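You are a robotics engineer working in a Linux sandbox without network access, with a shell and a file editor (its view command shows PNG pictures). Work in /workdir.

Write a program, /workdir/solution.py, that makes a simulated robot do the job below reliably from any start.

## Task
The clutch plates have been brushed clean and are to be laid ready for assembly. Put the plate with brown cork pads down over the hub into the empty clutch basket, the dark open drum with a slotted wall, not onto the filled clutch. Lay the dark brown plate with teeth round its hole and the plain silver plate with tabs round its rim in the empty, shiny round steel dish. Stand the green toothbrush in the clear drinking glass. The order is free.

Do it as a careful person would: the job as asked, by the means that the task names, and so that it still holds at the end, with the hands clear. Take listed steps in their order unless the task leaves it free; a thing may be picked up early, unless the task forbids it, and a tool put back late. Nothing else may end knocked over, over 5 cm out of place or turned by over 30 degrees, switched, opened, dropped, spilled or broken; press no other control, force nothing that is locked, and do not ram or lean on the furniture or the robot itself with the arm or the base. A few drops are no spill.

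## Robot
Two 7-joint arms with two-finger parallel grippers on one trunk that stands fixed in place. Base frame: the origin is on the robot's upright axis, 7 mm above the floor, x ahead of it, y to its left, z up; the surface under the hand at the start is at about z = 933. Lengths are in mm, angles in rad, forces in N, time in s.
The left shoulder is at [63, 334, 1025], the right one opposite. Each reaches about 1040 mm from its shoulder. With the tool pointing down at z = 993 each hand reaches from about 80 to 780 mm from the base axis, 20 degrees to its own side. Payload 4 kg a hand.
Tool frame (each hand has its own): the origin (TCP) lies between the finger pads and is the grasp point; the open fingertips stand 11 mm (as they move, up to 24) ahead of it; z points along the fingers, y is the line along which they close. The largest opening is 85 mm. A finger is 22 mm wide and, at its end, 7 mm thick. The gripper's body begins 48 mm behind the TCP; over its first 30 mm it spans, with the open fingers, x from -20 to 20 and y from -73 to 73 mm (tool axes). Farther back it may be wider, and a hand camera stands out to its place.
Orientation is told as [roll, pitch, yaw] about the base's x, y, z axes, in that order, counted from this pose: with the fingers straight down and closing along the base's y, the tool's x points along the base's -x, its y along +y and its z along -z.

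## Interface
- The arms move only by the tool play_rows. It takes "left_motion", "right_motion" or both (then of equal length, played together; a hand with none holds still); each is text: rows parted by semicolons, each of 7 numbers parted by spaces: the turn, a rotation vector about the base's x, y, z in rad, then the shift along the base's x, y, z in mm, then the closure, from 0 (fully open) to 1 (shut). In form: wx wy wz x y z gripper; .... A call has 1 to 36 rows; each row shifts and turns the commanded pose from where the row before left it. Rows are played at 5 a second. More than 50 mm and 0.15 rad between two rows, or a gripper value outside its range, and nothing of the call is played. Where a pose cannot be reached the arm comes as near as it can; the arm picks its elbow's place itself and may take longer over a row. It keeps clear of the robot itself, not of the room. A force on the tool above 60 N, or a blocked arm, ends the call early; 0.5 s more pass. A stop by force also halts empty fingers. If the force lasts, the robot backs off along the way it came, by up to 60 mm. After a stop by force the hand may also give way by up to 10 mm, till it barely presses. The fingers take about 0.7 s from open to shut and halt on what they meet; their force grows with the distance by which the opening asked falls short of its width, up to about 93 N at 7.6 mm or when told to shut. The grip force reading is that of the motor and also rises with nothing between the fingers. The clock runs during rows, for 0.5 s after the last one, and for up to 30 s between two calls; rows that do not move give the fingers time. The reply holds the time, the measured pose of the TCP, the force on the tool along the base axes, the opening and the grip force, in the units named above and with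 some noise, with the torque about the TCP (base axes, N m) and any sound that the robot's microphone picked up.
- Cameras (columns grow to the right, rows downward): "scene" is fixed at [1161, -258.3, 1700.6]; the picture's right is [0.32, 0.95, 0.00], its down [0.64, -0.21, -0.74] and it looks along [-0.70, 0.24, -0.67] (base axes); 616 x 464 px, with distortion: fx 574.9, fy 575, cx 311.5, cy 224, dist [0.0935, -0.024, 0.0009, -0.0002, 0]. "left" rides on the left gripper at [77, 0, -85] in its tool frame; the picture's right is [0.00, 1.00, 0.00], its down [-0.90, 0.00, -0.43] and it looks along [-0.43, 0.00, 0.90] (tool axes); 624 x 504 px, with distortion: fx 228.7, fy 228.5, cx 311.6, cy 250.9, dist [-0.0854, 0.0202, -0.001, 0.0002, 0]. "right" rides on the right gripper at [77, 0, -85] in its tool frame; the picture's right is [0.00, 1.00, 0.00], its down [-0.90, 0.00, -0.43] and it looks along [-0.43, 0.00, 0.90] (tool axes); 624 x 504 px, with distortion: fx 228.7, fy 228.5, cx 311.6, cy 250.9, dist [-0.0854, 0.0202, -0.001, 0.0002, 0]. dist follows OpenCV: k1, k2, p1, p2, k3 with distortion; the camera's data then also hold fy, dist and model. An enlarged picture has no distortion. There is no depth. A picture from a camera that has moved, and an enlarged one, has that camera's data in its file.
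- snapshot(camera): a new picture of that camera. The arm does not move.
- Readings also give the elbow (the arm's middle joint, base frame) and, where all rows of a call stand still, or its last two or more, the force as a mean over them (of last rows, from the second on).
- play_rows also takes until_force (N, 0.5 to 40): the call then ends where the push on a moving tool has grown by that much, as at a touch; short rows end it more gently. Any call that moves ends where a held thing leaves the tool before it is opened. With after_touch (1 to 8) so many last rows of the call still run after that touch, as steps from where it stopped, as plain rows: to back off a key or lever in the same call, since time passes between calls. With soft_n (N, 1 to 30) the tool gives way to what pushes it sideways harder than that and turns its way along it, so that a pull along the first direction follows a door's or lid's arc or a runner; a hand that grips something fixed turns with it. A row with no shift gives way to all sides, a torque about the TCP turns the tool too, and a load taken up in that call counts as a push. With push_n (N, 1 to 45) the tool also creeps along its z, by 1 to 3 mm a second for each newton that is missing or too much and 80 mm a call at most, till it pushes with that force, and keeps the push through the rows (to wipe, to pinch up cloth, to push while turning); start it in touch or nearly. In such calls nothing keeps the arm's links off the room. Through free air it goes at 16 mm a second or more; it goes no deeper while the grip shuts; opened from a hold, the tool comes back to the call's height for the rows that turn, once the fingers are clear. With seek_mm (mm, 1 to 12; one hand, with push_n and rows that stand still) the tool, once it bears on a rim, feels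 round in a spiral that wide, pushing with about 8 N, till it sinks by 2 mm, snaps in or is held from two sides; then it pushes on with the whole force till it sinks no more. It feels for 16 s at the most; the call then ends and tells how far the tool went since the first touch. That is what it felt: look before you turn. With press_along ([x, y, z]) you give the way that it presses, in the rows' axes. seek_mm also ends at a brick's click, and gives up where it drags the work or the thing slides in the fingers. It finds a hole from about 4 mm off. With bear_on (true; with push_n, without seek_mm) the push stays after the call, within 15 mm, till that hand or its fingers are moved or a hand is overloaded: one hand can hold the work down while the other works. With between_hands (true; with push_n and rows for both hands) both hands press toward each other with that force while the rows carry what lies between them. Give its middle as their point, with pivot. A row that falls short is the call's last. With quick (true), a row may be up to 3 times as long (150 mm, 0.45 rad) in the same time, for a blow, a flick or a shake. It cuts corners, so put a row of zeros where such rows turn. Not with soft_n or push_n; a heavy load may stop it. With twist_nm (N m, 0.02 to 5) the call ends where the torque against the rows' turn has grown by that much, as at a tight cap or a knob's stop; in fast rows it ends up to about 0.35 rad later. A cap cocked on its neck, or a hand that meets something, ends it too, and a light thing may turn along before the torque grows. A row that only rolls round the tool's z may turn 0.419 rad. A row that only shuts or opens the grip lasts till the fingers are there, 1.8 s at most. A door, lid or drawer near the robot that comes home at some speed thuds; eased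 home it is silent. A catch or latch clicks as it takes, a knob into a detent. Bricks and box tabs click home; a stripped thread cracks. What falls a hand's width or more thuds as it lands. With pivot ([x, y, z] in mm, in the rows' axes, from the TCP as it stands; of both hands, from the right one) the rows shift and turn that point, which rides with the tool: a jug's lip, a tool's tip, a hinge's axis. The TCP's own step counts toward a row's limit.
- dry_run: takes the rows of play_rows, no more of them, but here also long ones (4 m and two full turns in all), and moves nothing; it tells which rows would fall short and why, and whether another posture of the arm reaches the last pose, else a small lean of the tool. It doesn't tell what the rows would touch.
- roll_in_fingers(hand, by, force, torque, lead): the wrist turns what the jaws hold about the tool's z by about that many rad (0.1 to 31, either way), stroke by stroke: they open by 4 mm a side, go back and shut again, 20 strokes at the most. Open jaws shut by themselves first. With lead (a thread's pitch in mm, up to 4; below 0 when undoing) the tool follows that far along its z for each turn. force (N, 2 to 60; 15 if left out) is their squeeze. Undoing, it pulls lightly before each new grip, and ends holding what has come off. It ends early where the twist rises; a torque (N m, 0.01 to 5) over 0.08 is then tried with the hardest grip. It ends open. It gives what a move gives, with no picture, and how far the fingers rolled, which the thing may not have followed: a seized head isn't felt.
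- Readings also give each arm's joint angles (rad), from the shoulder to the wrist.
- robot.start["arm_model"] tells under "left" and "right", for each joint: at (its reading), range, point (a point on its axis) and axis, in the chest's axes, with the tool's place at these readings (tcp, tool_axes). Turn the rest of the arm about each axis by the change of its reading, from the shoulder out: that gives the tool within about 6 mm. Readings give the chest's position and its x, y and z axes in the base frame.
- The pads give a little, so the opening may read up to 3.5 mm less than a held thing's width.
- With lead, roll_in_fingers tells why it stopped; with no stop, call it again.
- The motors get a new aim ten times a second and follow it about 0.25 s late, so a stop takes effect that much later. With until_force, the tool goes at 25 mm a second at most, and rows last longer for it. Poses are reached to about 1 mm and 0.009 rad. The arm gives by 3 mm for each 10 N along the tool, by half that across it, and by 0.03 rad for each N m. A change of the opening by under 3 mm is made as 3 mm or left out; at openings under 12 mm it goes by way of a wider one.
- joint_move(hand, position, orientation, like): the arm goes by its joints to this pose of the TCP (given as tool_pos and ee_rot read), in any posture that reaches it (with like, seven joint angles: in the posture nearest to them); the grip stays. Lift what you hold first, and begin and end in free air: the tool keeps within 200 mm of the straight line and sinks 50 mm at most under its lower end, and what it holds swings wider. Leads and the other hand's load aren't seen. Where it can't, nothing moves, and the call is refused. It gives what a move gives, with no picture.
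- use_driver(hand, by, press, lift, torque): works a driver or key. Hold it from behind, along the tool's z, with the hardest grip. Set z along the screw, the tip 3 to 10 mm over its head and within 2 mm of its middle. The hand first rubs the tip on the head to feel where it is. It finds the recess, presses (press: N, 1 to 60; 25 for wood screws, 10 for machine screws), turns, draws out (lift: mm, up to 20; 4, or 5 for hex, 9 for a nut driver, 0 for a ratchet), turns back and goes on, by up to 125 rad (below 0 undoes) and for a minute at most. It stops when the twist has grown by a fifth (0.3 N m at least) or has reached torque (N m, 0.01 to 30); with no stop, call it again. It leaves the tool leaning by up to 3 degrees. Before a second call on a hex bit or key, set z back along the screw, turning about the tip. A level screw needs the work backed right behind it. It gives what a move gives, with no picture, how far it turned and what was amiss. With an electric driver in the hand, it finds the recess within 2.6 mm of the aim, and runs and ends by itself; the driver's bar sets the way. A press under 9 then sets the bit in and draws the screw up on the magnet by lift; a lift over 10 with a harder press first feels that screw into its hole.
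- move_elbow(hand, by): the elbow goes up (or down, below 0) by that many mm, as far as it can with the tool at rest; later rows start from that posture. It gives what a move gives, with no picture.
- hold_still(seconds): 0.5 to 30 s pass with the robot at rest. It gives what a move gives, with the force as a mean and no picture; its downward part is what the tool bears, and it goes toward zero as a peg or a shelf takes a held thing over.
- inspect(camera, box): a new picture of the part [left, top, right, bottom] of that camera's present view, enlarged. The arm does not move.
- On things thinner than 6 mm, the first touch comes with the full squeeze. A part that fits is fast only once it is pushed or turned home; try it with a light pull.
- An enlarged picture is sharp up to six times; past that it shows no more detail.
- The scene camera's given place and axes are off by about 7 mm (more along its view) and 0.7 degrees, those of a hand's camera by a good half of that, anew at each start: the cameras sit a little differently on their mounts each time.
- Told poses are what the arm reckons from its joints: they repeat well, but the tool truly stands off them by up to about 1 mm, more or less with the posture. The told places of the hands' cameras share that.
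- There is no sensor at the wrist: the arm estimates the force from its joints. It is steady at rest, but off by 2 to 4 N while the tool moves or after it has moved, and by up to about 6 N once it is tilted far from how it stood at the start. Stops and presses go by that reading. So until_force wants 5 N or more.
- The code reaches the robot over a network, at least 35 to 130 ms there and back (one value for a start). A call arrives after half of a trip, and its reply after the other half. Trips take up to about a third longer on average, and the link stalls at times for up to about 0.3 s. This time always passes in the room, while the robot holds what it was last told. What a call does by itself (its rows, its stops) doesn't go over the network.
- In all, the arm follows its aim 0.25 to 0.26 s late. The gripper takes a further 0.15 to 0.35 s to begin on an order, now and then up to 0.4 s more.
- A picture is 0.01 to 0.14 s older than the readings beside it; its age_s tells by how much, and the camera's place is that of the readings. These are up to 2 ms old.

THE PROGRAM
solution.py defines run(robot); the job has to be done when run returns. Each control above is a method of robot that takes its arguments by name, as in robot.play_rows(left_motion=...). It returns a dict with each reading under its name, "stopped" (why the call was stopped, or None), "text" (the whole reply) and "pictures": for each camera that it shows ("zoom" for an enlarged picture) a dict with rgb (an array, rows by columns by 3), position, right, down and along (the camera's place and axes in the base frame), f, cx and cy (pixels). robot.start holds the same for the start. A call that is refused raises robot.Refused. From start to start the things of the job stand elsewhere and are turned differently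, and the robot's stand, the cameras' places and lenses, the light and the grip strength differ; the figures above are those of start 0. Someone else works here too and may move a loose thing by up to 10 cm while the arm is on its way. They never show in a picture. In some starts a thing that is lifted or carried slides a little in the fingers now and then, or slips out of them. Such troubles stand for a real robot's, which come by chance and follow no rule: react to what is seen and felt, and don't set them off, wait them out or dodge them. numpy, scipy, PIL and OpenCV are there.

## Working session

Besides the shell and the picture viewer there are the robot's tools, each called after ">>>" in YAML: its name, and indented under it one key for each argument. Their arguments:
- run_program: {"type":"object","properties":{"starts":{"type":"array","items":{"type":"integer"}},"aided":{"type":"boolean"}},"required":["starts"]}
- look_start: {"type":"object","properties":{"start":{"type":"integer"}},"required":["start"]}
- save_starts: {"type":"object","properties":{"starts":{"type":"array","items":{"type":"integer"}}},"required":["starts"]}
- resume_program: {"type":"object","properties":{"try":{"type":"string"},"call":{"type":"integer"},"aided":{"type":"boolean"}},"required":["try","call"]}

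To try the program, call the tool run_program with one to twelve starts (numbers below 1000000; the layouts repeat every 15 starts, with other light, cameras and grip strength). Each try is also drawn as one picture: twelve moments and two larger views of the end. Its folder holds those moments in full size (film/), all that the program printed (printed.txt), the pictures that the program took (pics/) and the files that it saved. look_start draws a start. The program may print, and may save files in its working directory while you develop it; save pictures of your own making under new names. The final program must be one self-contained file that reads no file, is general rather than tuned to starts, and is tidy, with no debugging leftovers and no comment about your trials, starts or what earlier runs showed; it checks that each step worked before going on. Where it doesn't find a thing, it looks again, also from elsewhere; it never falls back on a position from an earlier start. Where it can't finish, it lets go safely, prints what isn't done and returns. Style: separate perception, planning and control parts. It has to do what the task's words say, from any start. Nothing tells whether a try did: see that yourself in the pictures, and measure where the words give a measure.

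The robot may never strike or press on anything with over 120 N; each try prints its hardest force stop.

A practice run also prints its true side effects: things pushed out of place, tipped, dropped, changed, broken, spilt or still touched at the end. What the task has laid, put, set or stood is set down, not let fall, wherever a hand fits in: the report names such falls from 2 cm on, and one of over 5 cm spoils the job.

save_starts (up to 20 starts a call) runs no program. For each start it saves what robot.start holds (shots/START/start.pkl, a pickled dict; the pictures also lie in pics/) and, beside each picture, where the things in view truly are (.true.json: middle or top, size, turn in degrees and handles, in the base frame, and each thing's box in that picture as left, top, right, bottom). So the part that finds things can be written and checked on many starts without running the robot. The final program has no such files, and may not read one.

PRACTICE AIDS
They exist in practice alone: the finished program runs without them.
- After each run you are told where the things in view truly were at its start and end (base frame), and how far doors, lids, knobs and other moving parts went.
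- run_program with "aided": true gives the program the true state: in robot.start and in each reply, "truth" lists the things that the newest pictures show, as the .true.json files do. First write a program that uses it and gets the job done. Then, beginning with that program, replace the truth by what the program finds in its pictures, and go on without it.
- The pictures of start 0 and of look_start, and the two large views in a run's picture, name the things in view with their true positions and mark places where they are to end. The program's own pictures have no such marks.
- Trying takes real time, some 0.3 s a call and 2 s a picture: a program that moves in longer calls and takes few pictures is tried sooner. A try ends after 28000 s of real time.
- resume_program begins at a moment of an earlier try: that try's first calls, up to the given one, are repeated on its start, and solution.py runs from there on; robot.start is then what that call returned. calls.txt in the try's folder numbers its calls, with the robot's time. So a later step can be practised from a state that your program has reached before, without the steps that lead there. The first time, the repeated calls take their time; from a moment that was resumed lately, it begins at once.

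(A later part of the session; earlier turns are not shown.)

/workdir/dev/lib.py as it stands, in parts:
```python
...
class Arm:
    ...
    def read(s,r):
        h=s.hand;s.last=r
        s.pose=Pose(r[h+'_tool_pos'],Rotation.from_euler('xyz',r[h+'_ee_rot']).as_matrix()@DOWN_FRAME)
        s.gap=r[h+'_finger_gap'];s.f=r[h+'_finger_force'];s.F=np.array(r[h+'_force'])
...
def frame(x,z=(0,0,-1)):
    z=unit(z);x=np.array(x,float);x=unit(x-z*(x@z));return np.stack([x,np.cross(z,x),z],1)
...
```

View /workdir/dev/a.png

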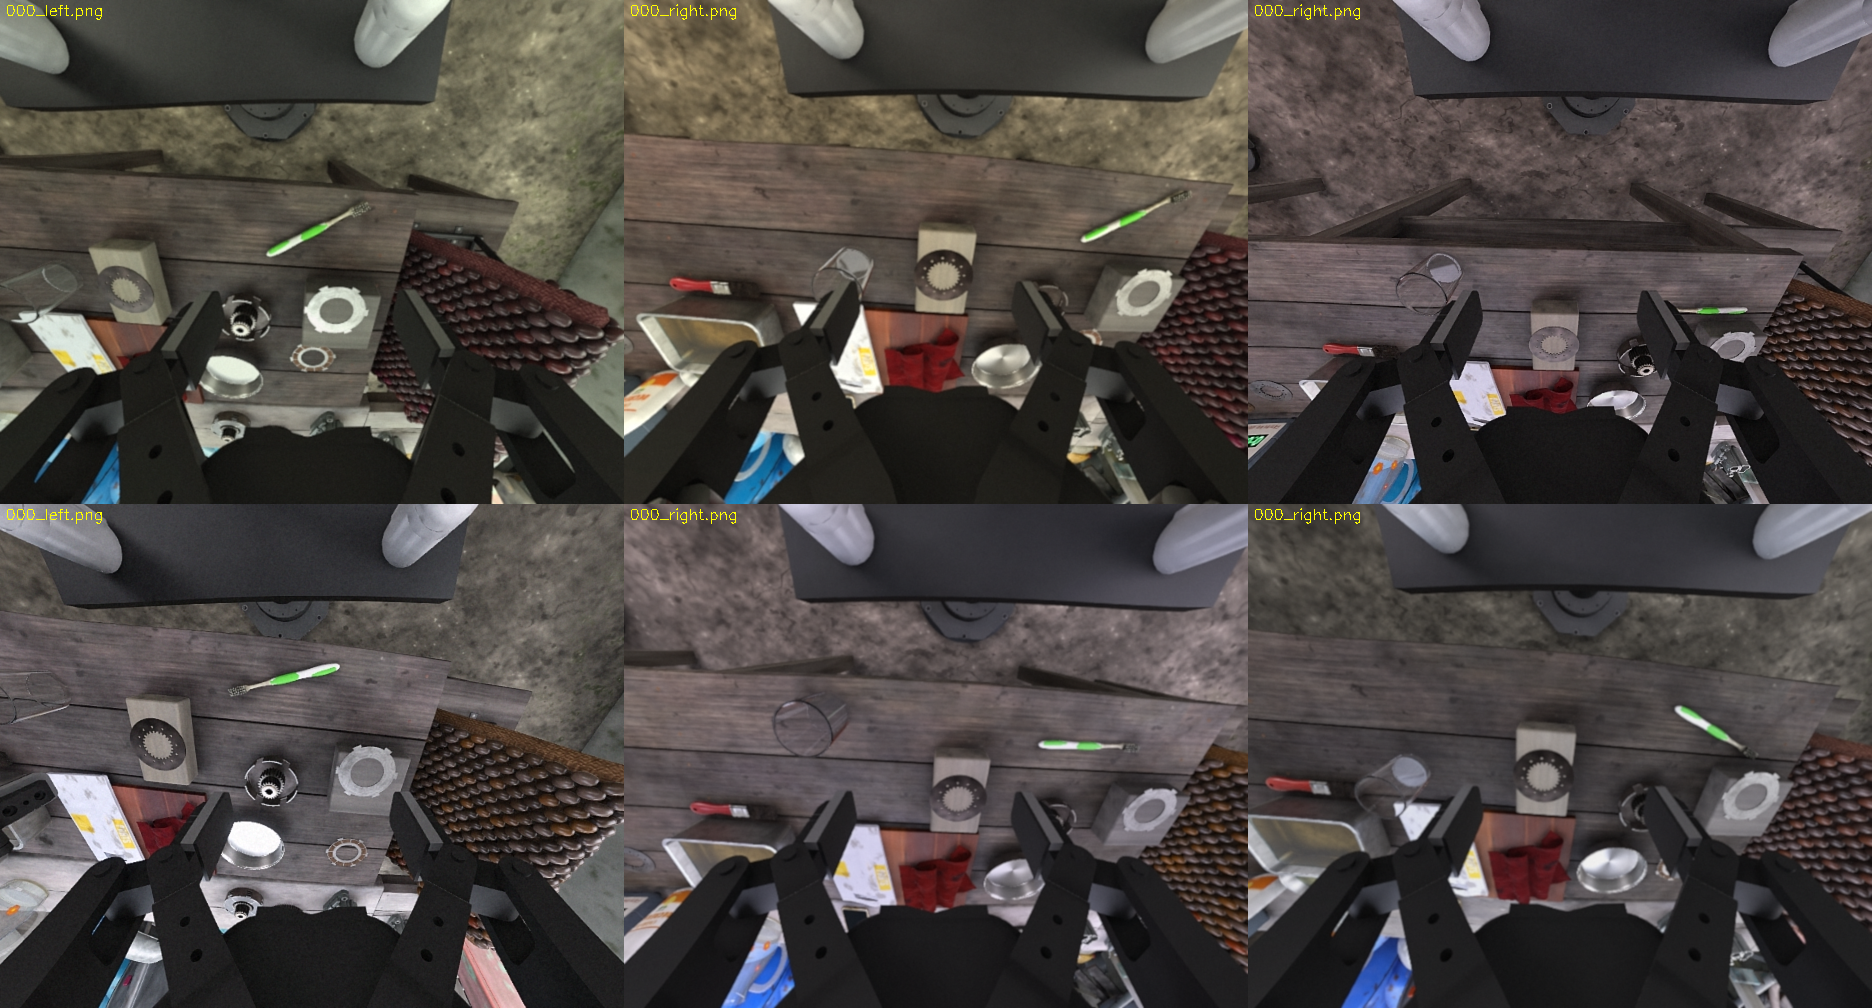

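```bash
cd /workdir; mkdir -p src; cat > src/a_geometry.py <<'E'
"""Lay three clutch plates ready for assembly and stand a toothbrush in a glass.

The file has four parts: geometry, perception (outline models fitted to the hand cameras'
pictures), planning (grips and poses that are in reach and clear of the things) and control.
Lengths are in mm and angles in rad. A thing's frame lies in the middle of its underside.
"""
import itertools

import cv2
import numpy as np
from scipy import ndimage
from scipy.optimize import least_squares
from scipy.spatial.transform import Rotation

# ======================================================================================
# Geometry
# ======================================================================================

UP = np.array([0.0, 0.0, 1.0])
DEG = np.pi / 180

CORK, TABBED, TOOTHED = "cork plate", "tabbed plate", "toothed plate"
BASKET, DISH, GLASS, BRUSH = "clutch basket", "steel dish", "glass", "toothbrush"
LONG_BLOCK, SQUARE_BLOCK = "long offcut", "square offcut"
PLATES = (CORK, TABBED, TOOTHED)
GOALS = {CORK: BASKET, TABBED: DISH, TOOTHED: DISH, BRUSH: GLASS}


def norm(v):
    return np.linalg.norm(v, axis=-1)


def unit(v):
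    v = np.asarray(v, float)
    return v / np.maximum(norm(v), 1e-9)[..., None]


def heading(angle):
    """The level unit vector at this angle from x."""
    angle = np.asarray(angle, float)
    return np.stack([np.cos(angle), np.sin(angle), np.zeros_like(angle)], -1)


def bearing(v):
    return np.arctan2(v[..., 1], v[..., 0])


def wrap(angle, period=2 * np.pi):
    return (angle + period / 2) % period - period / 2


def turn(vector):
    return Rotation.from_rotvec(vector).as_matrix()


def turn_vector(matrix):
    return Rotation.from_matrix(matrix).as_rotvec()


def swing(a, b):
    """The shortest turn from direction a to direction b, as a rotation vector."""
    axis = np.cross(a, b)
    return unit(axis) * np.arctan2(norm(axis), np.dot(a, b))


def axes(x, z):
    """The rotation whose third axis is z and whose first comes nearest to x."""
    z = unit(z)
    x = unit(x - z * np.dot(x, z))
    return np.stack([x, np.cross(z, x), z], 1)


class Pose:
    def __init__(self, p, R=None):
        self.p = np.array(p, float)
        self.R = np.eye(3) if R is None else np.array(R, float)

    def __matmul__(self, other):
        return Pose(self.world(other.p), self.R @ other.R)

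    def inverse(self):
        return Pose(-self.p @ self.R, self.R.T)

    def world(self, points):
        return np.asarray(points, float) @ self.R.T + self.p

    def local(self, points):
        return (np.asarray(points, float) - self.p) @ self.R

    def moved(self, shift):
        return Pose(self.p + shift, self.R)

    def raised(self, height):
        return self.moved(UP * height)

    def turned(self, vector, about):
        R = turn(vector)
        return Pose(about + R @ (self.p - about), R @ self.R)

    def angle_to(self, other):
        return norm(turn_vector(other.R @ self.R.T))

    @property
    def yaw(self):
        return bearing(self.R[:, 0])

    @property
    def tilt(self):
        return norm(swing(UP, self.R[:, 2]))


class Thing:
    """Where something is, and how large it is against its model."""

    def __init__(self, kind, pose, scale=1.0):
        self.kind, self.pose, self.scale = kind, pose, scale

    @property
    def p(self):
        return self.pose.p

    def at(self, pose):
        return Thing(self.kind, pose, self.scale)


def fingertip(gap):
    """How far the fingertips stand ahead of the tool's origin at this opening."""
    return np.sqrt(57.5 ** 2 - (gap / 2 - 5.7) ** 2) - 33.4


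def hand_balls(gap):
    """The hand as balls (x, y, z, radius) in the tool frame: its fingers, and all the rest."""

    def bar(a, b, radius, xs):
        count = 2 + int(norm(np.subtract(a, b)) / max(radius, 5.0))
        return [(x, side * y, z, radius) for y, z in np.linspace(a, b, count)
                for x in xs for side in (-1, 1)]

    y, z = gap / 2, fingertip(gap)
    pivot, heel = (y + 7.5, z - 44.7), (y + 25.5, z - 51.2)
    fingers = (bar((y, z), (y, z - 37), 0, np.linspace(-11, 11, 5))
               + bar((y + 7, z), (y + 7, z - 37), 0, np.linspace(-11, 11, 5))
               + bar((y + 7.5, z - 12), heel, 6, (-3, 3)))
    rest = (bar(pivot, (13.2, -78), 6.5, (-15, 0, 15))
            + bar(heel, (55 + gap / 12, -64 - gap / 3.6), 6.5, (-9, 9))
            + bar((0, -60), (31, -60), 12, (-12, 0, 12))
            + bar((0, -80), (50, -80), 14, (-14, 0, 14))
            + bar((0, -74), (11, -74), 8, (-47, -35))
            + bar((0, -90), (5, -100), 14, (-40,))
            + bar((0, -98), (0, -125), 19, (83,))
            + bar((0, -150), (22, -150), 26, (52,))
            + bar((0, -120), (0, -310), 47, (0,)))
    return np.array(fingers), np.array(rest)


E
cat > src/c_planning.py <<'E'
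# ======================================================================================
# Planning
# ======================================================================================

CAMERA_IN_TOOL = np.array([77.0, 0.0, -85.0])
RING = {CORK: (29.1, 50.0), TABBED: (29.1, 50.0), TOOTHED: (24.5, 50.0)}
PINCH_PITCHES = {CORK: (45, 35, 25), TABBED: (55,), TOOTHED: (55,)}
DISH_FLOOR, GLASS_FLOOR, HUB_TOP = 2.0, 10.0, 53.0
BRUSH_HALF, BRUSH_AXIS = 94.5, 5.0
BRUSH_OPENING = 27.0


def prism_distance(across, above):
    outside = np.hypot(np.maximum(across, 0), np.maximum(above, 0))
    return outside + np.minimum(np.maximum(across, above), 0)


def post(radius, top):
    return lambda q: prism_distance(norm(q[:, :2]) - radius, q[:, 2] - top)


def box(half_x, half_y, top):
    return lambda q: prism_distance(np.max(abs(q[:, :2]) - (half_x, half_y), 1), q[:, 2] - top)


def wall(foot, rim, top):
    def distance(q):
        radius = np.interp(q[:, 2], (0, top), (foot, rim))
        return prism_distance(abs(norm(q[:, :2]) - radius) - 2, q[:, 2] - top)
    return distance


SOLIDS = {
    CORK: [post(56, 4)], TABBED: [post(56, 2)], TOOTHED: [post(50, 2)],
    BASKET: [post(55, 23), post(26.5, 29), post(19, HUB_TOP)],
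    DISH: [wall(62, 74, 42)], GLASS: [wall(31, 38.5, 92)], BRUSH: [box(BRUSH_HALF, 7, 14)],
    LONG_BLOCK: [box(82, 47, 45)], SQUARE_BLOCK: [box(67, 67, 50)],
}


def load_balls(load):
    """A held thing as balls in the tool frame."""
    if load.kind == BRUSH:
        centres = np.linspace((6 - BRUSH_HALF, 0, BRUSH_AXIS), (BRUSH_HALF, 0, BRUSH_AXIS), 32)
        radius = 6.0
    else:
        rim = heading(np.arange(0, 360, 7.5) * DEG) * (50 if load.kind == TOOTHED else 55.5)
        centres, radius = np.vstack([rim, 0.6 * rim]), 0.0
    return np.c_[load.pose.world(centres * load.scale), np.full(len(centres), radius)]


class Bench:
    """What is known of the table top and the things on it."""

    def __init__(self, level):
        self.level = level
        self.things = {}

    def clearance(self, tool, balls, skip=(), table=True):
        """The least distance from balls that ride on the tool to the table and the things."""
        centres, radii = tool.world(balls[:, :3]), balls[:, 3]
        least = np.min(centres[:, 2] - radii) - self.level if table else np.inf
        for thing in self.things.values():
            if thing.kind not in skip:
                q = thing.pose.local(centres) / thing.scale
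                for solid in SOLIDS[thing.kind]:
                    least = min(least, np.min(solid(q) * thing.scale - radii))
        return least


class Reach:
    """One arm's reach, with the elbow taken to be up."""

    NEAR, FAR = 300.0, 722.0

    def __init__(self, start, side):
        model = start["arm_model"][side]
        joints = np.array(model["point"])
        self.shoulder = np.append(joints[0, :2], joints[1, 2]) + start["chest position"]
        self.upper = norm(joints[3] - joints[1])
        self.fore = norm(joints[5] - joints[3])
        self.hand = norm(model["tcp"] - joints[5])

    def wrist(self, tool):
        return tool.p - self.hand * tool.R[:, 2] - self.shoulder

    def posture(self, tool):
        """The wrist's distance from the shoulder, its bend and its twist."""
        wrist = self.wrist(tool)
        span, line = norm(wrist), unit(wrist)
        cosine = (span ** 2 + self.fore ** 2 - self.upper ** 2) / (2 * span * self.fore)
        drop = np.arccos(np.clip(cosine, -1, 1))
        forearm = axes(UP, line) @ turn([0, -drop, 0])
        bend = swing(forearm[:, 2], tool.R[:, 2])
        return span, norm(bend), turn_vector((turn(bend) @ forearm).T @ tool.R)[2]

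    def strain(self, *tools):
        """How awkward these poses are: near 0 when easy, infinite when out of reach."""
        worst = 0.0
        for tool in tools:
            span, bend, twist = self.posture(tool)
            wrist = self.wrist(tool)
            if not (self.NEAR < span < self.FAR and bend < 1.95 and abs(twist) < 2.95
                    and wrist[0] > 60 and norm(wrist[:2]) > 140):
                return np.inf
            worst = max(worst, ((span - 520) / 200) ** 4 + (twist / 2.6) ** 4
                        + ((bend - 1.0) / 1.0) ** 4 + (bearing(wrist) / 1.4) ** 4)
        return worst

    def within(self, tool):
        """The pose, shifted level as far as is needed to bring the wrist into reach."""
        wrist = self.wrist(tool)
        span = np.clip(norm(wrist), self.NEAR - 10, self.FAR + 4)
        level = np.sqrt(max(span ** 2 - wrist[2] ** 2, 1.0))
        return tool.moved((level - norm(wrist[:2])) * heading(bearing(wrist)))

    def line(self, a, b, step, angle):
        """Poses from a to b in small steps, twisting the way that the wrist can."""
        lean = swing(a.R[:, 2], b.R[:, 2])
        spin = turn_vector((turn(lean) @ a.R).T @ b.R)[2]
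        if abs(spin) > 0.2:
            twist = self.posture(b)[2] - self.posture(a)[2]
            spin = twist + wrap(spin - twist)
        count = int(np.ceil(max(1, norm(b.p - a.p) / step, np.hypot(norm(lean), spin) / angle)))
        return [self.within(Pose(a.p + (b.p - a.p) * t, turn(lean * t) @ a.R @ turn(UP * spin * t)))
                for t in np.arange(1, count) / count] + [b]


def plan_route(bench, reach, a, b, balls):
    """Way points from a to b: straight where that is clear, else up, across and down."""
    margin = min(18.0, bench.clearance(a, balls) - 1, bench.clearance(b, balls) - 1)
    for level in min(a.p[2], b.p[2]) + np.arange(0, 260, 20):
        up, over = (end.raised(max(0.0, level - end.p[2])) for end in (a, b))
        path = [up] + reach.line(up, over, 20, 0.12)
        if min(bench.clearance(tool, balls) for tool in path) > max(margin, 6.0):
            break
        margin = 18.0
    return [up, over, b]


def view_pose(point, azimuth, pitch, distance, aim):
    """A tool pose whose camera sees the point, by the angle aim toward the fingers."""
    ahead = heading(azimuth)
    R = axes(ahead, ahead * np.sin(pitch) - UP * np.cos(pitch))
    ray = R @ [-np.sin(aim), 0, np.cos(aim)]
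    return Pose(point - distance * ray - R @ CAMERA_IN_TOOL, R)


def plan_view(bench, reach, point, balls, aside=0.0, pitch=15.0, distance=200.0, aim=14.0):
    """The possible view of a point that comes nearest to the one asked for (in degrees)."""
    outward = bearing(point - reach.shoulder)
    changes = itertools.product((0, -25, 25, -50, 50, -80, 80), (0, -12, 12, -24, 24, 36),
                                (0, 30, 60, 100))
    for d_aside, d_pitch, d_distance in sorted(changes, key=lambda c: np.abs(c) @ (1, 2, 0.6)):
        tool = view_pose(point, outward + (aside + d_aside) * DEG, (pitch + d_pitch) * DEG,
                         distance + d_distance, aim * DEG)
        if reach.strain(tool) < np.inf and bench.clearance(tool, balls) > 25:
            return tool
    return None


class Grip:
    """A tool pose at which to close, the openings before and after, and the width held."""

    def __init__(self, tool, width, opening, squeeze, cost):
        self.tool, self.width, self.opening, self.squeeze = tool, width, opening, squeeze
        self.cost = cost


def pinch_pose(corner, ahead, pitch, width):
    """The tool pitched toward ahead, camera on that side, its pads' lowest edge at corner."""
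    R = axes(ahead, ahead * np.sin(pitch) - UP * np.cos(pitch))
    return Pose(corner - R @ [-11 * np.sign(pitch), 0, fingertip(width)], R)


def plate_grips(plate):
    """Pinches across the ring between two tabs, with one corner of each pad.

    Flat fingertips ride up over so thin an edge; the corners of a pitched tool bite on it.
    """
    inner, outer = np.multiply(RING[plate.kind], plate.scale)
    width = outer - inner
    for rank, pitch in enumerate(PINCH_PITCHES[plate.kind]):
        for azimuth, side in itertools.product(np.arange(30, 360, 60) * DEG, (-1, 1)):
            tool = pinch_pose(heading(azimuth) * (inner + outer) / 2,
                              heading(azimuth + side * np.pi / 2), pitch * DEG, width)
            yield Grip(plate.pose @ tool, width, width + 9, 14.0, 0.8 * rank)


def brush_grips(brush):
    """Pinches across the thick of the handle, with the camera toward the head."""
    for pitch, along, roll, askew in itertools.product((-25, -12, 0, 12), (4, -6),
                                                       (0, -12, 12), (0, -12, 12)):
        middle = np.array([along, 0.0, 0.0])
        tool = pinch_pose(middle, heading(askew * DEG), pitch * DEG, 12.0)
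        tool = tool.turned([roll * DEG, 0, 0], middle).raised(abs(roll) * 0.3)
        cost = abs(pitch + 25) / 40 + abs(along - 4) / 12 + abs(roll) / 8 + abs(askew) / 8
        yield Grip(brush.pose @ tool, 12.0, BRUSH_OPENING, 6.0, cost)


def lowest_clear(bench, tool, parts, skip):
    """The tool pose lowered until one of the (balls, margin) parts comes that near a thing."""
    for step in (16, 4, 1):
        while all(bench.clearance(tool.raised(-step), balls, skip) > margin
                  for balls, margin in parts):
            tool = tool.raised(-step)
    return tool


def basket_releases(bench, load):
    """Tool poses that hold the plate over the hub with its tabs above the slots."""
    basket = bench.things[BASKET]
    held = load.pose.inverse()
    for k in range(6):
        plate = basket.pose @ Pose(UP * (HUB_TOP * basket.scale - 8), turn(UP * k * np.pi / 3))
        yield plate @ held


def dish_releases(bench, load):
    """Tool poses that hold the plate as low in the dish as the hand fits, far edge down."""
    dish = bench.things[DISH]
    others = [kind for kind in bench.things if kind != DISH]
    held = load.pose.inverse()
    ahead = heading(bearing(held.R[:, 2]))
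    inward = -heading(bearing(held.world([-11, 0, fingertip(22)])))
    parts = [(np.vstack(hand_balls(34)), 4.0), (load_balls(load), DISH_FLOOR + 2.5)]
    tries = []
    for lean, unpitch, shift in itertools.product((5, 10, 15), (0, 6, 12), (0, 3, 6)):
        tilt = (np.cross(UP, inward) * lean + np.cross(UP, ahead) * unpitch) * DEG
        plate = Pose(dish.p + unit(inward + ahead) * shift + UP * 60, turn(tilt))
        tries.append(lowest_clear(bench, plate @ held, parts, others))
    best = min(tries, key=lambda tool: (tool @ load.pose).p[2])
    return [best.turned(UP * angle, dish.p) for angle in np.arange(0, 360, 10) * DEG]


def glass_releases(bench, load):
    """Tool poses that stand the handle on the glass's floor, leaning toward the far rim."""
    glass = bench.things[GLASS]
    held = load.pose.inverse()
    end = np.array([6 - BRUSH_HALF, 0, BRUSH_AXIS]) * load.scale
    others = [kind for kind in bench.things if kind != GLASS]
    hand = np.vstack(hand_balls(BRUSH_OPENING - 4))
    for lean in np.arange(30, 8, -2) * DEG:
        R = turn([0, lean - np.pi / 2, 0])
        foot = glass.p + np.array([-18, 0, GLASS_FLOOR + 6]) * glass.scale
        tool = Pose(foot - R @ end, R) @ held
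        if bench.clearance(tool, hand, others) > 4:
            break
    return [tool.turned(UP * angle, glass.p) for angle in np.arange(0, 360, 10) * DEG]


def way_in(bench, load, release):
    """The pose above the goal from which the load comes down to its release."""
    goal = bench.things[GOALS[load.kind]]
    if load.kind == BRUSH:
        along = (release @ load.pose).R[:, 0]
        return release.moved(UP * 102 * goal.scale + heading(bearing(along)) * 22)
    return release.raised(28 if load.kind == CORK else 58)


RELEASES = {BASKET: basket_releases, DISH: dish_releases, GLASS: glass_releases}


def crowding(clearance, least):
    return np.inf if clearance < least else 2.0 * np.exp((least - clearance) / 6)


def plan_release(bench, reach, load, near=None):
    """The easiest tool pose at which to let the load go, and its cost."""
    goal = GOALS[load.kind]
    skip = [goal] + [kind for kind in GOALS if GOALS[kind] == goal]
    hand = np.vstack(hand_balls(34))
    best, least = None, np.inf
    for tool in RELEASES[goal](bench, load):
        cost = reach.strain(tool, way_in(bench, load, tool))
        if near is not None:
            cost += 20 * tool.angle_to(near)
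        if cost < least:
            cost += crowding(bench.clearance(tool, hand, skip), 6.0)
        if cost < least:
            best, least = tool, cost
    return best, least


def plan_grip(bench, reach, thing, avoid=()):
    """The easiest grip from which the thing can also be put in its place, and its cost."""
    options = []
    for grip in (brush_grips if thing.kind == BRUSH else plate_grips)(thing):
        cost = grip.cost + reach.strain(grip.tool, grip.tool.raised(60))
        if cost < np.inf:
            fingers, rest = hand_balls(grip.opening)
            room = min(bench.clearance(grip.tool, fingers, rests_on(bench, thing), table=False),
                       bench.clearance(grip.tool, rest, [thing.kind]))
            cost += crowding(room, 3.0)
            cost += sum(1.5 for tool in avoid if tool.angle_to(grip.tool) < 0.15)
            options.append((cost, grip))
    best, least, known = None, np.inf, {}
    for cost, grip in sorted(options, key=lambda option: option[0]):
        if cost >= least:
            break
        load = thing.at(grip.tool.inverse() @ thing.pose)
        key = tuple(np.round(np.r_[load.p, 20 * load.pose.R[:, 0 if thing.kind == BRUSH else 2]]))
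        if key not in known:
            known[key] = plan_release(bench, reach, load)[1]
        if cost + known[key] < least:
            best, least = grip, cost + known[key]
    return best, least


def rests_on(bench, thing):
    """The thing itself and whatever it lies on."""
    kinds = [thing.kind]
    if thing.p[2] > bench.level + 25:
        kinds += [kind for kind in (LONG_BLOCK, SQUARE_BLOCK) if kind in bench.things
                  and norm((bench.things[kind].p - thing.p)[:2]) < 110]
    return kinds


E
cat > dev/tplan.py <<'E'
import pickle,json,glob,time,sys
exec(open('src/a_geometry.py').read());exec(open('src/c_planning.py').read())
NAMES={'cork-lined clutch plate':CORK,'tabbed clutch plate':TABBED,'toothed clutch plate':TOOTHED,'empty clutch basket':BASKET,'steel parts dish':DISH,'green toothbrush':BRUSH,'tumbler':GLASS}
def things(L):
    T={}
    for o in L:
        k=NAMES.get(o['name'])
        if 'offcut' in o['name']: k=SQUARE_BLOCK if o['size'][2]>47 else LONG_BLOCK
        if k: T[k]=Thing(k,Pose(o['centre'][:2]+[o['foot_top_z'][0]],turn(UP*o['yaw']*DEG)),o['size'][0]/111.6 if k==CORK else o['size'][1]/109.6 if k==BASKET else 1)
    return T
def load(s):
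    L=[]
    for q in (s,s+15):
      for f in glob.glob(f'shots/{q}/pics/*.true.json'): L=json.load(open(f))['things']+L
    T=things(L);st=pickle.load(open(f'shots/{s}/start.pkl','rb'))
    b=Bench(T[CORK].p[2]);b.things=T
    if BASKET not in T:
        o=[o for o in L if o['name']=='clutch basket'];T[BASKET]=Thing(BASKET,Pose([707,42,b.level],turn(UP*o[0]['yaw']*DEG) if o else None),T[CORK].scale)
    if SQUARE_BLOCK not in T: T[SQUARE_BLOCK]=Thing(SQUARE_BLOCK,T[TABBED].pose.moved([30,8,-50]))
    return st,b
if __name__=='__main__':
  for s in range(15):
    st,b=load(s);R={h:Reach(st,h) for h in('left','right')};out=[];t=time.time()
    for k in GOALS:
        r={h:plan_grip(b,R[h],b.things[k]) for h in R};h=min(r,key=lambda h:r[h][1]);g,c=r[h]
        if g is None: out.append(k[:4]+' NONE');continue
        ld=b.things[k].at(g.tool.inverse()@b.things[k].pose);rel,c2=plan_release(b,R[h],ld)
        f=lambda T:'%d@%d d%d b%.1f'%(180-T.tilt/DEG,bearing(T.R[:,0])/DEG,*R[h].posture(T)[:2])
        P=rel@ld.pose
        out.append('%s %s %.1f/%.1f %s > %s h%d t%d'%(k[:4],h[0],c,max(v[1] for v in r.values()),f(g.tool),f(rel),P.p[2]-b.level,P.tilt/DEG))
    print(s,'%.1fs'%(time.time()-t),' | '.join(out))
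E
python3 dev/tplan.py
```

```text
0 0.6s cork l 0.6/0.9 45@34 d572 b0.9 > 44@-94 d519 b1.2 h41 t0 | tabb r 0.5/0.7 54@85 d527 b0.7 > 49@48 d572 b0.8 h17 t11 | toot l 0.5/0.9 54@-94 d467 b0.9 > 55@-46 d550 b0.8 h15 t9 | toot l 1.5/1.8 12@118 d382 b0.8 > 52@-80 d571 b0.5 h93 t64
1 0.5s cork l 0.2/inf 45@48 d577 b1.0 > 44@-89 d520 b1.2 h42 t0 | tabb r 0.5/0.6 54@90 d562 b0.8 > 49@38 d585 b0.6 h16 t11 | toot l 0.5/0.6 54@-89 d473 b0.9 > 55@-36 d535 b0.7 h15 t9 | toot l 1.7/3.1 180@-115 d430 b1.0 > 63@-80 d643 b0.4 h93 t64
2 0.4s cork l 1.7/inf 35@-37 d671 b0.9 > 35@-31 d588 b0.7 h44 t0 | tabb l 0.8/0.9 54@27 d494 b0.9 > 49@-18 d650 b0.5 h17 t11 | toot r 0.8/0.8 54@88 d556 b1.4 > 55@26 d639 b0.5 h14 t10 | toot NONE
3 0.6s cork l 0.2/inf 45@-37 d513 b0.8 > 45@-90 d559 b1.2 h44 t0 | tabb r 0.5/0.7 54@90 d538 b0.7 > 49@48 d572 b0.7 h17 t11 | toot l 0.5/0.6 54@-89 d501 b1.0 > 55@-73 d527 b0.7 h15 t9 | toot l 0.6/2.0 25@-101 d446 b1.3 > 39@-90 d571 b0.7 h93 t64
4 0.6s cork l 0.2/inf 45@-38 d559 b0.9 > 45@-86 d578 b1.3 h43 t0 | tabb r 0.7/0.8 54@93 d601 b0.8 > 49@38 d610 b0.5 h17 t11 | toot l 0.5/0.9 54@-87 d511 b1.0 > 55@-73 d558 b0.8 h15 t10 | toot r 0.8/1.5 12@105 d582 b1.4 > 52@80 d476 b1.3 h93 t64
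5 0.6s cork l 0.2/0.7 45@21 d556 b0.7 > 45@-96 d493 b1.2 h42 t0 | tabb r 0.5/0.7 54@83 d547 b0.7 > 49@81 d566 b0.8 h17 t11 | toot l 0.5/0.6 54@-96 d506 b1.0 > 55@-83 d547 b0.8 h15 t10 | toot l 0.9/1.1 12@-76 d484 b1.3 > 52@-90 d557 b0.5 h93 t64
6 0.5s cork l 0.4/inf 45@-53 d631 b1.0 > 45@-88 d443 b1.2 h41 t0 | tabb r 0.6/0.8 54@92 d548 b0.6 > 49@58 d585 b0.8 h16 t11 | toot l 0.6/1.2 54@-88 d442 b1.0 > 55@-73 d482 b0.8 h15 t9 | toot l 0.8/2.2 25@-91 d350 b1.1 > 38@-80 d557 b0.7 h93 t64
7 0.6s cork l 0.4/1.1 45@-18 d577 b0.3 > 45@-93 d607 b1.3 h41 t0 | tabb r 0.5/0.7 54@87 d550 b0.7 > 49@38 d574 b0.6 h16 t11 | toot l 0.5/0.6 54@-93 d485 b0.9 > 55@-46 d573 b0.9 h15 t10 | toot l 1.1/1.6 12@89 d457 b1.0 > 52@-90 d560 b0.6 h93 t64
8 0.6s cork l 0.2/inf 45@52 d587 b1.0 > 44@-88 d558 b1.3 h43 t0 | tabb r 0.6/0.7 54@92 d569 b0.7 > 49@48 d597 b0.7 h16 t11 | toot l 0.5/0.6 54@-88 d494 b1.0 > 55@-73 d533 b0.8 h15 t9 | toot r 1.1/2.0 12@123 d631 b1.4 > 51@-69 d427 b1.3 h93 t64
9 0.6s cork l 0.2/0.5 45@37 d546 b0.9 > 44@-89 d475 b1.1 h43 t0 | tabb r 0.5/0.6 54@90 d507 b0.7 > 49@48 d553 b0.7 h16 t11 | toot l 0.5/0.6 54@-89 d505 b0.9 > 55@-83 d560 b0.8 h15 t9 | toot r 0.8/1.4 25@-76 d387 b0.9 > 39@-90 d426 b1.3 h93 t64
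10 0.6s cork l 0.2/0.5 45@-64 d592 b1.0 > 45@-95 d532 b1.2 h42 t0 | tabb r 0.5/0.7 54@84 d531 b0.7 > 49@48 d581 b0.8 h16 t11 | toot l 0.5/0.6 54@-95 d480 b0.9 > 55@-46 d560 b0.8 h15 t10 | toot l 1.4/1.7 180@63 d465 b1.1 > 63@-80 d612 b0.5 h93 t64
11 0.6s cork l 0.4/inf 45@45 d638 b1.1 > 45@-89 d584 b1.2 h42 t0 | tabb r 0.5/0.6 54@90 d519 b0.8 > 49@38 d558 b0.6 h16 t11 | toot l 0.5/0.6 54@-89 d491 b0.8 > 55@-46 d567 b0.8 h15 t10 | toot l 0.7/1.8 12@34 d459 b1.2 > 52@-90 d549 b0.6 h93 t64
12 0.6s cork l 0.2/inf 45@-55 d580 b1.0 > 44@-87 d495 b1.2 h43 t0 | tabb r 0.6/0.8 54@92 d580 b0.7 > 49@48 d607 b0.7 h16 t11 | toot l 0.5/0.6 54@-88 d498 b1.0 > 55@-73 d540 b0.8 h15 t10 | toot l 2.8/2.9 16@-85 d588 b1.3 > 52@-95 d531 b0.6 h93 t64
13 0.6s cork l 0.1/2.1 45@-45 d520 b0.7 > 45@-87 d468 b1.1 h44 t0 | tabb r 0.5/0.7 54@93 d542 b0.7 > 49@48 d575 b0.7 h17 t11 | toot l 0.5/0.6 54@-87 d486 b0.9 > 55@-73 d519 b0.7 h15 t9 | toot l 1.4/1.8 180@-100 d397 b1.0 > 63@-80 d623 b0.5 h93 t64
14 0.6s cork l 0.1/inf 44@-38 d554 b0.7 > 45@-85 d511 b1.1 h44 t0 | tabb r 0.6/0.6 54@94 d578 b0.8 > 49@38 d604 b0.6 h16 t11 | toot l 0.5/0.6 54@-85 d473 b0.9 > 55@-36 d542 b0.7 h15 t9 | toot r 1.3/1.4 180@100 d640 b1.4 > 63@59 d450 b1.3 h93 t64
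```

```bash
cd /workdir; cat > src/d_arm.py <<'E'
# ======================================================================================
# Control
# ======================================================================================

TOOL_DOWN = np.diag([-1.0, 1.0, -1.0])
WIDE_OPEN = 85.0
TOUCH_FORCE = 6.0


class Setback(Exception):
    """A step did not work. The task may be taken up again."""


class OutOfReach(Setback):
    pass


class Arm:
    """Moves one arm, and keeps its measured pose, its commanded pose and what it holds."""

    def __init__(self, robot, side):
        self.robot, self.side = robot, side
        self.reach = Reach(robot.start, side)
        self.read(robot.start)
        self.aim, self.opening = self.pose, min(self.gap, WIDE_OPEN)
        self.load = None

    def read(self, reply):
        rotation = Rotation.from_euler("xyz", reply[self.side + "_ee_rot"]).as_matrix()
        self.pose = Pose(reply[self.side + "_tool_pos"], rotation @ TOOL_DOWN)
        self.gap = reply[self.side + "_finger_gap"]

    def balls(self):
        parts = hand_balls(self.opening)
        return np.vstack(parts + (load_balls(self.load),) if self.load else parts)

    def play(self, poses, **options):
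        """Go through closely spaced poses. Tells whether a touch ended the move."""
        for first in range(0, len(poses), 36):
            rows, last = [], self.aim
            for pose in poses[first:first + 36]:
                row = [*turn_vector(pose.R @ last.R.T), *(pose.p - last.p),
                       1 - self.opening / WIDE_OPEN]
                rows.append(" ".join(f"{value:.5f}" for value in row))
                last = pose
            reply = self.robot.play_rows(**{self.side + "_motion": ";".join(rows)}, **options)
            self.read(reply)
            stop, short = reply["stopped"], any("out of reach" in key for key in reply)
            self.aim = self.pose if stop or short or "push_n" in options else last
            if short:
                raise OutOfReach("the arm fell short of a pose")
            if stop and "as much as was asked" not in stop:
                raise Setback(stop)
            if stop:
                return True
        return False

    def move(self, *goals, step=None, **options):
        """Go along straight lines, more slowly with a load."""
        step = step or (28.0 if self.load else 44.0)
        poses = [self.aim]
        for goal in goals:
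            for finer in (1, 1.5, 2.5, 5):
                line = self.reach.line(poses[-1], goal, step / finer, 0.14 / finer)
                if norm(np.diff([pose.p for pose in poses[-1:] + line], axis=0)).max() < 49:
                    break
            poses += line
        return self.play(poses[1:], **options)

    def swing_to(self, goal):
        """Go by the joints, into whichever posture reaches the goal."""
        orientation = Rotation.from_matrix(goal.R @ TOOL_DOWN).as_euler("xyz")
        self.read(self.robot.joint_move(hand=self.side, position=goal.p.tolist(),
                                        orientation=orientation.tolist()))
        self.aim = self.pose

    def settle(self, goal, step=None):
        """Go to a pose and take out what error is left."""
        self.move(goal, step=step)
        for _ in range(3):
            if norm(goal.p - self.pose.p) < 0.3 and self.pose.angle_to(goal) < 0.004:
                break
            self.move(Pose(self.aim.p + goal.p - self.pose.p, goal.R @ self.pose.R.T @ self.aim.R))

    def feel(self, goal, step=1.5):
        """Creep toward a pose until the tool touches something."""
        return self.move(goal, step=step, until_force=TOUCH_FORCE)

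    def set_fingers(self, opening, pose=None):
        self.opening = opening
        self.play([pose or self.aim] * 3)


E
cat > dev/exp1.py <<'E'
import pickle
NAMES={'cork-lined clutch plate':CORK,'tabbed clutch plate':TABBED,'toothed clutch plate':TOOTHED,'empty clutch basket':BASKET,'steel parts dish':DISH,'green toothbrush':BRUSH,'tumbler':GLASS}
class Spy:
    def __init__(s,robot):
        s.r=robot;s.start=robot.start;s.Refused=robot.Refused;s.T={};s.note(robot.start);s.n=0;s.last=robot.start
    def note(s,r):
        for o in r.get('truth') or []:
            k=NAMES.get(o['name'])
            if 'offcut' in o['name']: k=SQUARE_BLOCK if o['size'][2]>47 else LONG_BLOCK
            if k: s.T[k]=o
    def __getattr__(s,n):
        def f(**kw):
            s.n+=1;r=getattr(s.r,n)(**kw);s.note(r)
            if 'clock' in r: s.last=r
            return r
        return f
    def thing(s,k):
        o=s.T[k]
        return Thing(k,Pose(o['centre'][:2]+[o['foot_top_z'][0]],turn(UP*o['yaw']*DEG)),o['size'][0]/111.6 if k==CORK else o['size'][1]/109.6 if k==BASKET else 1)
    def st(s,k):
        o=s.T[k];return '%s y%d t%d'%([int(v) for v in o['centre']],o['yaw'],o['tilt'])
LOG=[]
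def run(robot):
    robot=Spy(robot);A=Arm(robot,'left');B=Arm(robot,'right')
    c0=robot.start['pictures']['left'];mount=A.pose.inverse()@Pose(c0['position'],np.stack([c0['right'],c0['down'],c0['along']],1))
    bench=Bench(robot.thing(CORK).p[2])
    def sync(): bench.things={k:robot.thing(k) for k in robot.T if not(A.load and A.load.kind==k)}
    def pic(P,rad,label):
        q=(A.pose@mount).local(P+rad*heading(np.arange(16)*np.pi/8));u=q[:,:2]/q[:,2:]*c0['f']+[c0['cx'],c0['cy']]
        bx=np.clip(np.r_[u.min(0),u.max(0)],0,[624,504,624,504]).astype(int).tolist()
        r=robot.inspect(camera='left',box=bx)
        LOG.append(dict(n=robot.n,label=label,T=dict(robot.T),p=A.pose.p,R=A.pose.R,gap=A.gap,box=bx,load=A.load and (A.load.kind,A.load.p,A.load.pose.R,A.load.scale)));pickle.dump(LOG,open('log.pkl','wb'))
    def spic(P,rad):
        c=robot.start['pictures']['scene'];q=Pose(c['position'],np.stack([c['right'],c['down'],c['along']],1)).local(P);u=q[:2]/q[2]*c['f']+[c['cx'],c['cy']];h=rad*c['f']/q[2]
        robot.inspect(camera='scene',box=np.clip(np.r_[u-h,u+h],0,[616,464,616,464]).astype(int).tolist())
    def travel(goal,gap=None):
        if gap: A.opening=gap
        A.move(*plan_route(bench,A.reach,A.aim,goal,A.balls()))
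    def look(k,rad=None,lab='look',**kw):
        P=robot.thing(k).p+UP*{GLASS:60,DISH:25,BASKET:25}.get(k,0)
        travel(plan_view(bench,A.reach,P,A.balls(),**kw));pic(P,rad or {DISH:100,BRUSH:120}.get(k,80),lab+' '+k);sync()
    sync();B.move(Pose([230,-600,1260],TOOL_DOWN))
    for P in [(400,250),(700,250),(700,-50),(400,-50),(400,-350)]:
        P=np.array([*P,940.]);travel(plan_view(bench,A.reach,P,A.balls(),distance=380,aim=6));pic(P,220,'survey')
        for k in (CORK,TABBED,TOOTHED,BASKET,DISH,GLASS,BRUSH):
            if k in robot.T and np.all(abs(robot.thing(k).p-P)[:2]<150) and k in (GLASS,TABBED,BASKET): pic(robot.thing(k).p+UP*(45 if k==GLASS else 0),85,'far '+k)
    sync()
    seed=int(abs(robot.start['right_tool_pos'][0]*10))
    def task(k):
        look(k);th=robot.thing(k)
        g,c=plan_grip(bench,A.reach,th)
        if g is None: raise Setback('no grip')
        travel(g.tool.raised(25),g.opening);pic(th.p,110 if k==BRUSH else 70,'hover '+k)
        t2=robot.thing(k)
        if norm(t2.p-th.p)>3: raise Setback('moved')
        A.settle(g.tool.raised(16 if k==BRUSH else 5));A.feel(g.tool.raised(-8));z=A.pose.p[2]-g.tool.p[2]
        A.move(A.pose.raised(1 if k==BRUSH else 0.2));A.set_fingers(g.squeeze)
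        A.load=robot.thing(k).at(A.pose.inverse()@robot.thing(k).pose);sync()
        s='%s pitch %d touch %.1f gap %.1f f%d'%(k,180-g.tool.tilt/DEG,z,A.gap,robot.last['left_finger_force'])
        print(s,end=' ')
        A.move(A.aim.raised(18),step=4);print('lift',robot.st(k),'gap',A.gap)
        if A.gap<g.squeeze+2: raise Setback('empty')
        pic((A.pose@A.load.pose).p,110 if k==BRUSH else 70,'held '+k)
        if k==BRUSH: look(GLASS,lab='loaded')
        rel,c=plan_release(bench,A.reach,A.load);top=way_in(bench,A.load,rel);travel(top)
        G=GOALS[k]
        if k!=BRUSH: pic(robot.thing(G).p+UP*35,100 if G==DISH else 80,'over '+G)
        if norm(robot.thing(G).p-bench.things[G].p)>3:
            print('goal moved');sync();rel,c=plan_release(bench,A.reach,A.load);top=way_in(bench,A.load,rel);travel(top)
        if k==CORK:
            res={}
            def pose(lean,h):
                sync();r,_=plan_release(bench,A.reach,A.load,rel);P=(r@A.load.pose).p
                inw=unit((P-r.world([-11,0,23.7]))*[1,1,0])
                return r.turned(np.cross(UP,inw)*lean*DEG,P).raised(h-P[2]+bench.level),inw
            for lean in (-15,0,20):
                r,_=pose(lean,52);A.move(r.raised(12));A.settle(r);b0=robot.thing(BASKET).p;F0=np.array(robot.last['left_force'])
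                for h in range(50,26,-2):
                    A.move(A.aim.raised(-2));F=np.array(robot.last['left_force'])-F0
                    if norm(robot.thing(BASKET).p-b0)>0.5 or norm(F)>7: break
                print('lean',lean,'h',h,'F',F.round(),robot.thing(BASKET).p-b0,robot.st(CORK),end='; ');res[lean]=h
                A.move(r.raised(12))
            lean=(-15,0,20)[seed%3];r,inw=pose(lean,res[lean]+4);A.move(r.raised(60-res[lean]));A.settle(r,step=5)
            pic(robot.thing(G).p+UP*35,70,'low '+G);spic(robot.thing(G).p+UP*30,70)
            print('\n release lean',lean,robot.st(CORK),robot.st(BASKET))
            A.load=None;A.set_fingers(g.width+4)
            A.move(A.aim.raised(40),step=10)
        else:
            if k==BRUSH: A.move(rel.raised(45).moved(heading(bearing((rel@A.load.pose).R[:,0]))*8),rel.raised(12),step=15)
            else: A.move(rel.raised(12),step=15)
            t=A.feel(rel,step=3);spic(robot.thing(G).p+UP*(70 if k==BRUSH else 30),110)
            print(' release touch',t,robot.st(k),robot.st(G))
            A.load=None;A.set_fingers(g.width+10)
            A.move(A.aim.raised(60) if k!=BRUSH else A.aim.moved(-A.aim.R[:,2]*45+UP*15),step=15)
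        print(' =>',robot.st(k),'h',robot.T[k]['centre'][2]-bench.level,robot.st(G),'t',robot.last['clock'])
        A.opening=85;sync();look(G,lab='after '+k)
    for kw in (dict(aside=70,pitch=12,distance=180),dict(aside=-70,pitch=12,distance=180),dict(pitch=48,distance=190,aim=8),dict(pitch=0,distance=270,aim=0)):
        look(BASKET,lab='calib',**kw)
    for k in (TABBED,TOOTHED,CORK,BRUSH):
        for i in range(2):
            try: task(k);break
            except Setback as e:
                print('SETBACK',k,e,robot.st(k),'gap',A.gap,'call',robot.n);A.load=None;A.set_fingers(40);A.move(A.aim.raised(60));A.opening=85;sync()
E
sed -i 's/(0, -12, 12), (0, -12, 12)):/(0, -12, 12, -22, 22), (0, -12, 12)):/' src/c_planning.py
cat src/a_geometry.py src/c_planning.py src/d_arm.py dev/exp1.py > solution.py; python3 - <<'E'
exec(open('dev/tplan.py').read().split("if __name__")[0])
st,b=load(2);del b.things[TABBED]
g,c=plan_grip(b,Reach(st,'left'),b.things[BRUSH]);print(c,g and g.tool.R[:,2])
E
```

```text
4.101655419626821 [ 0.36999329  0.2014851  -0.90692266]
```

>>> run_program:
  starts: [0]
  aided: true

```text
start 0: the program crashed; ended at 3 s after 1 calls; force stops 0; side effects: none; picture: runs/009_start0/film.png
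truly, at the start (base frame, mm): cork-lined clutch plate middle [695.0, 202.0, 935.0], turned 35.0 degrees; clutch basket top [562.0, 66.0, 936.0], turned -94.0 degrees; toothed clutch plate middle [477.0, -128.0, 979.0], turned -94.0 degrees; steel parts dish middle [718.0, 15.0, 954.0], turned -94.0 degrees; tabbed clutch plate middle [515.0, 242.0, 984.0], turned -94.0 degrees; green toothbrush middle [382.0, 206.0, 940.0], turned 118.0 degrees; tumbler middle [475.0, -292.0, 979.0], turned 57.0 degrees; wood offcut middle [477.0, -128.0, 955.0], turned -4.0 degrees; wood offcut middle [545.0, 248.0, 958.0], turned -94.0 degrees; empty clutch basket middle [562.0, 66.0, 958.0], turned -94.0 degrees
truly, at the end (base frame, mm): cork-lined clutch plate middle [695.0, 202.0, 935.0], turned 35.0 degrees; clutch basket top [562.0, 66.0, 936.0], turned -94.0 degrees; toothed clutch plate middle [477.0, -128.0, 979.0], turned -94.0 degrees; steel parts dish middle [718.0, 15.0, 954.0], turned -94.0 degrees; tabbed clutch plate middle [515.0, 242.0, 984.0], turned -94.0 degrees; green toothbrush middle [382.0, 206.0, 940.0], turned 118.0 degrees; tumbler middle [475.0, -292.0, 979.0], turned 57.0 degrees; wood offcut middle [545.0, 248.0, 958.0], turned -94.0 degrees; empty clutch basket middle [562.0, 66.0, 958.0], turned -94.0 degrees; oiling brush middle [531.0, -598.0, 940.0], turned 86.0 degrees; wood offcut middle [477.0, -128.0, 955.0], turned -4.0 degrees
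Traceback (most recent call last):
  File "solution.py", line 608, in run
    sync();B.move(Pose([230,-600,1260],TOOL_DOWN))
           ~~~~~~^^^^^^^^^^^^^^^^^^^^^^^^^^^^^^^^^
  File "solution.py", line 541, in move
    return self.play(poses[1:], **options)
           ~~~~~~~~~^^^^^^^^^^^^^^^^^^^^^^
  File "solution.py", line 524, in play
    raise OutOfReach("the arm fell short of a pose")
<run_path>.OutOfReach: the arm fell short of a pose
```

```bash
cd /workdir; python3 - <<'E'
s=open('src/c_planning.py').read()
s=s.replace('''def view_pose(''','''def rest_pose(bench, reach):
    """A pose high up and off to the arm's own side."""
    aside = heading(np.sign(reach.shoulder[1]) * 55 * DEG)
    place = reach.shoulder + 330 * aside
    return Pose([place[0], place[1], bench.level + 310], axes(heading(0), -UP))


def view_pose(''')
open('src/c_planning.py','w').write(s)
s=open('dev/exp1.py').read()
s=s.replace("B.move(Pose([230,-600,1260],TOOL_DOWN))","B.move(rest_pose(bench,B.reach))")
open('dev/exp1.py','w').write(s)
exec(open('dev/tplan.py').read().split("if __name__")[0])
for s in range(15):
    st,b=load(s)
    print([(round(Reach(st,h).posture(Pose(st[h+'_tool_pos'],np.diag([-1.,1,-1])))[2],2),st[h+'_joint angles'][6],st[h+'_joint angles'][4]) for h in('left','right')])
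st,b=load(0);print(Reach(st,'right').posture(Pose([230,-600,1260],np.diag([-1.,1,-1]))))
E
cat src/a_geometry.py src/c_planning.py src/d_arm.py dev/exp1.py > solution.py
```

```text
[(np.float64(2.67), 2.665, 0.005), (np.float64(-2.56), 2.56, 0.003)]
[(np.float64(-2.3), -2.283, -0.012), (np.float64(-2.54), 2.532, 0.009)]
[(np.float64(-2.36), -2.34, -0.017), (np.float64(-2.57), 2.571, 0.007)]
[(np.float64(-2.24), -2.126, -0.091), (np.float64(-2.49), 2.501, -0.003)]
[(np.float64(-2.18), -2.166, -0.01), (np.float64(-2.52), 2.498, 0.044)]
[(np.float64(2.55), 2.534, 0.017), (np.float64(-2.5), 2.499, 0.007)]
[(np.float64(2.69), 2.667, 0.023), (np.float64(-2.38), 2.388, -0.005)]
[(np.float64(2.63), 2.63, 0.0), (np.float64(-2.6), 2.606, 0.0)]
[(np.float64(-2.24), -2.206, -0.031), (np.float64(-2.51), 2.505, 0.01)]
[(np.float64(2.54), 2.55, -0.002), (np.float64(-2.55), 2.545, 0.003)]
[(np.float64(-2.35), -2.318, -0.024), (np.float64(-2.5), 2.496, 0.003)]
[(np.float64(2.63), 2.625, 0.005), (np.float64(-2.55), 2.548, 0.009)]
[(np.float64(-2.24), -2.192, -0.04), (np.float64(-2.45), 2.463, -0.01)]
[(np.float64(2.69), 2.562, 0.103), (np.float64(-2.52), 2.503, 0.016)]
[(np.float64(2.7), 2.642, 0.051), (np.float64(-2.44), 2.464, -0.017)]
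(np.float64(631.4825382052449), np.float64(1.9804176093025097), np.float64(2.132550939226596))
```

>>> run_program:
  starts: [0]
  aided: true

```text
start 0: the program ran to its end; ended at 202 s after 159 calls; force stops 0; side effects: none; picture: runs/010_start0/film.png
truly, at the start (base frame, mm): cork-lined clutch plate middle [695.0, 202.0, 935.0], turned 35.0 degrees; clutch basket top [562.0, 66.0, 936.0], turned -94.0 degrees; toothed clutch plate middle [477.0, -128.0, 979.0], turned -94.0 degrees; steel parts dish middle [718.0, 15.0, 954.0], turned -94.0 degrees; tabbed clutch plate middle [515.0, 242.0, 984.0], turned -94.0 degrees; green toothbrush middle [382.0, 206.0, 940.0], turned 118.0 degrees; tumbler middle [475.0, -292.0, 979.0], turned 57.0 degrees; wood offcut middle [477.0, -128.0, 955.0], turned -4.0 degrees; wood offcut middle [545.0, 248.0, 958.0], turned -94.0 degrees; empty clutch basket middle [562.0, 66.0, 958.0], turned -94.0 degrees
truly, at the end (base frame, mm): cork-lined clutch plate middle [564.0, 67.0, 937.0], turned -95.0 degrees; clutch basket top [563.0, 66.0, 936.0], turned -94.0 degrees; toothed clutch plate middle [710.0, 6.0, 949.0], turned -60.0 degrees; steel parts dish middle [717.0, 15.0, 954.0], turned -93.0 degrees; tabbed clutch plate middle [715.0, 16.0, 948.0], turned -40.0 degrees; green toothbrush middle [480.0, -319.0, 1025.0], turned -82.0 degrees; tumbler middle [475.0, -292.0, 979.0], turned 57.0 degrees; wood offcut middle [477.0, -128.0, 955.0], turned -4.0 degrees; white carrier bag middle [698.0, -357.0, 945.0]; hardwood board middle [727.0, -195.0, 939.0], turned -94.0 degrees; red rag middle [752.0, -167.0, 951.0], its own corners [[620.0, -120.0, 947.0], [684.0, -255.0, 947.0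], [863.0, -254.0, 947.0], [774.0, -70.0, 946.0]], 54% lying open; empty clutch basket middle [563.0, 66.0, 958.0], turned -94.0 degrees; oiling brush middle [531.0, -598.0, 940.0], turned 86.0 degrees; steel wash tray middle [637.0, -596.0, 970.0], turned -94.0 degrees
tabbed plate pitch 54 touch -0.2 gap 21.2 f70 lift [516, 242, 1002] y-93 t0 gap 21.2
SETBACK tabbed plate stopped in row 4 (left hand): the held thing left the tool; the commanded pose is now the measured one [715, 16, 948] y-39 t0 gap 13.6 call 39
SETBACK tabbed plate no grip [715, 16, 948] y-39 t0 gap 85.2 call 43
toothed plate pitch 54 touch -0.4 gap 24.8 f83 lift [477, -128, 996] y-94 t0 gap 24.8
 release touch True [710, 6, 949] y-60 t0 [717, 15, 954] y-93 t0
 => [710, 6, 949] y-60 t0 h 16.0 [717, 15, 954] y-93 t0 t 86.4
cork plate pitch 45 touch -0.2 gap 20.1 f54 lift [695, 202, 953] y35 t0 gap 20.1
lean -15 h 42 F [1. 1. 7.] [0. 0. 0.] [562, 67, 982] y-94 t16; lean 0 h 36 F [ 0.  1. 10.] [0. 0. 0.] [562, 66, 977] y-94 t1; lean 20 h 36 F [-2.  0.  2.] [1. 0. 0.] [563, 66, 972] y-94 t20; 
 release lean 0 [563, 66, 977] y-93 t0 [563, 66, 958] y-94 t0
 => [564, 67, 937] y-95 t0 h 4.0 [563, 66, 958] y-94 t0 t 147.8
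SETBACK toothbrush moved [400, 114, 940] y118 t0 gap 26.9 call 134
toothbrush pitch 12 touch -0.4 gap 13.3 f72 lift [400, 113, 958] y118 t0 gap 13.3
 release touch True [478, -315, 1032] y-80 t62 [475, -292, 979] y57 t0
 => [480, -319, 1025] y-82 t53 h 92.0 [475, -292, 979] y57 t0 t 199.1
```

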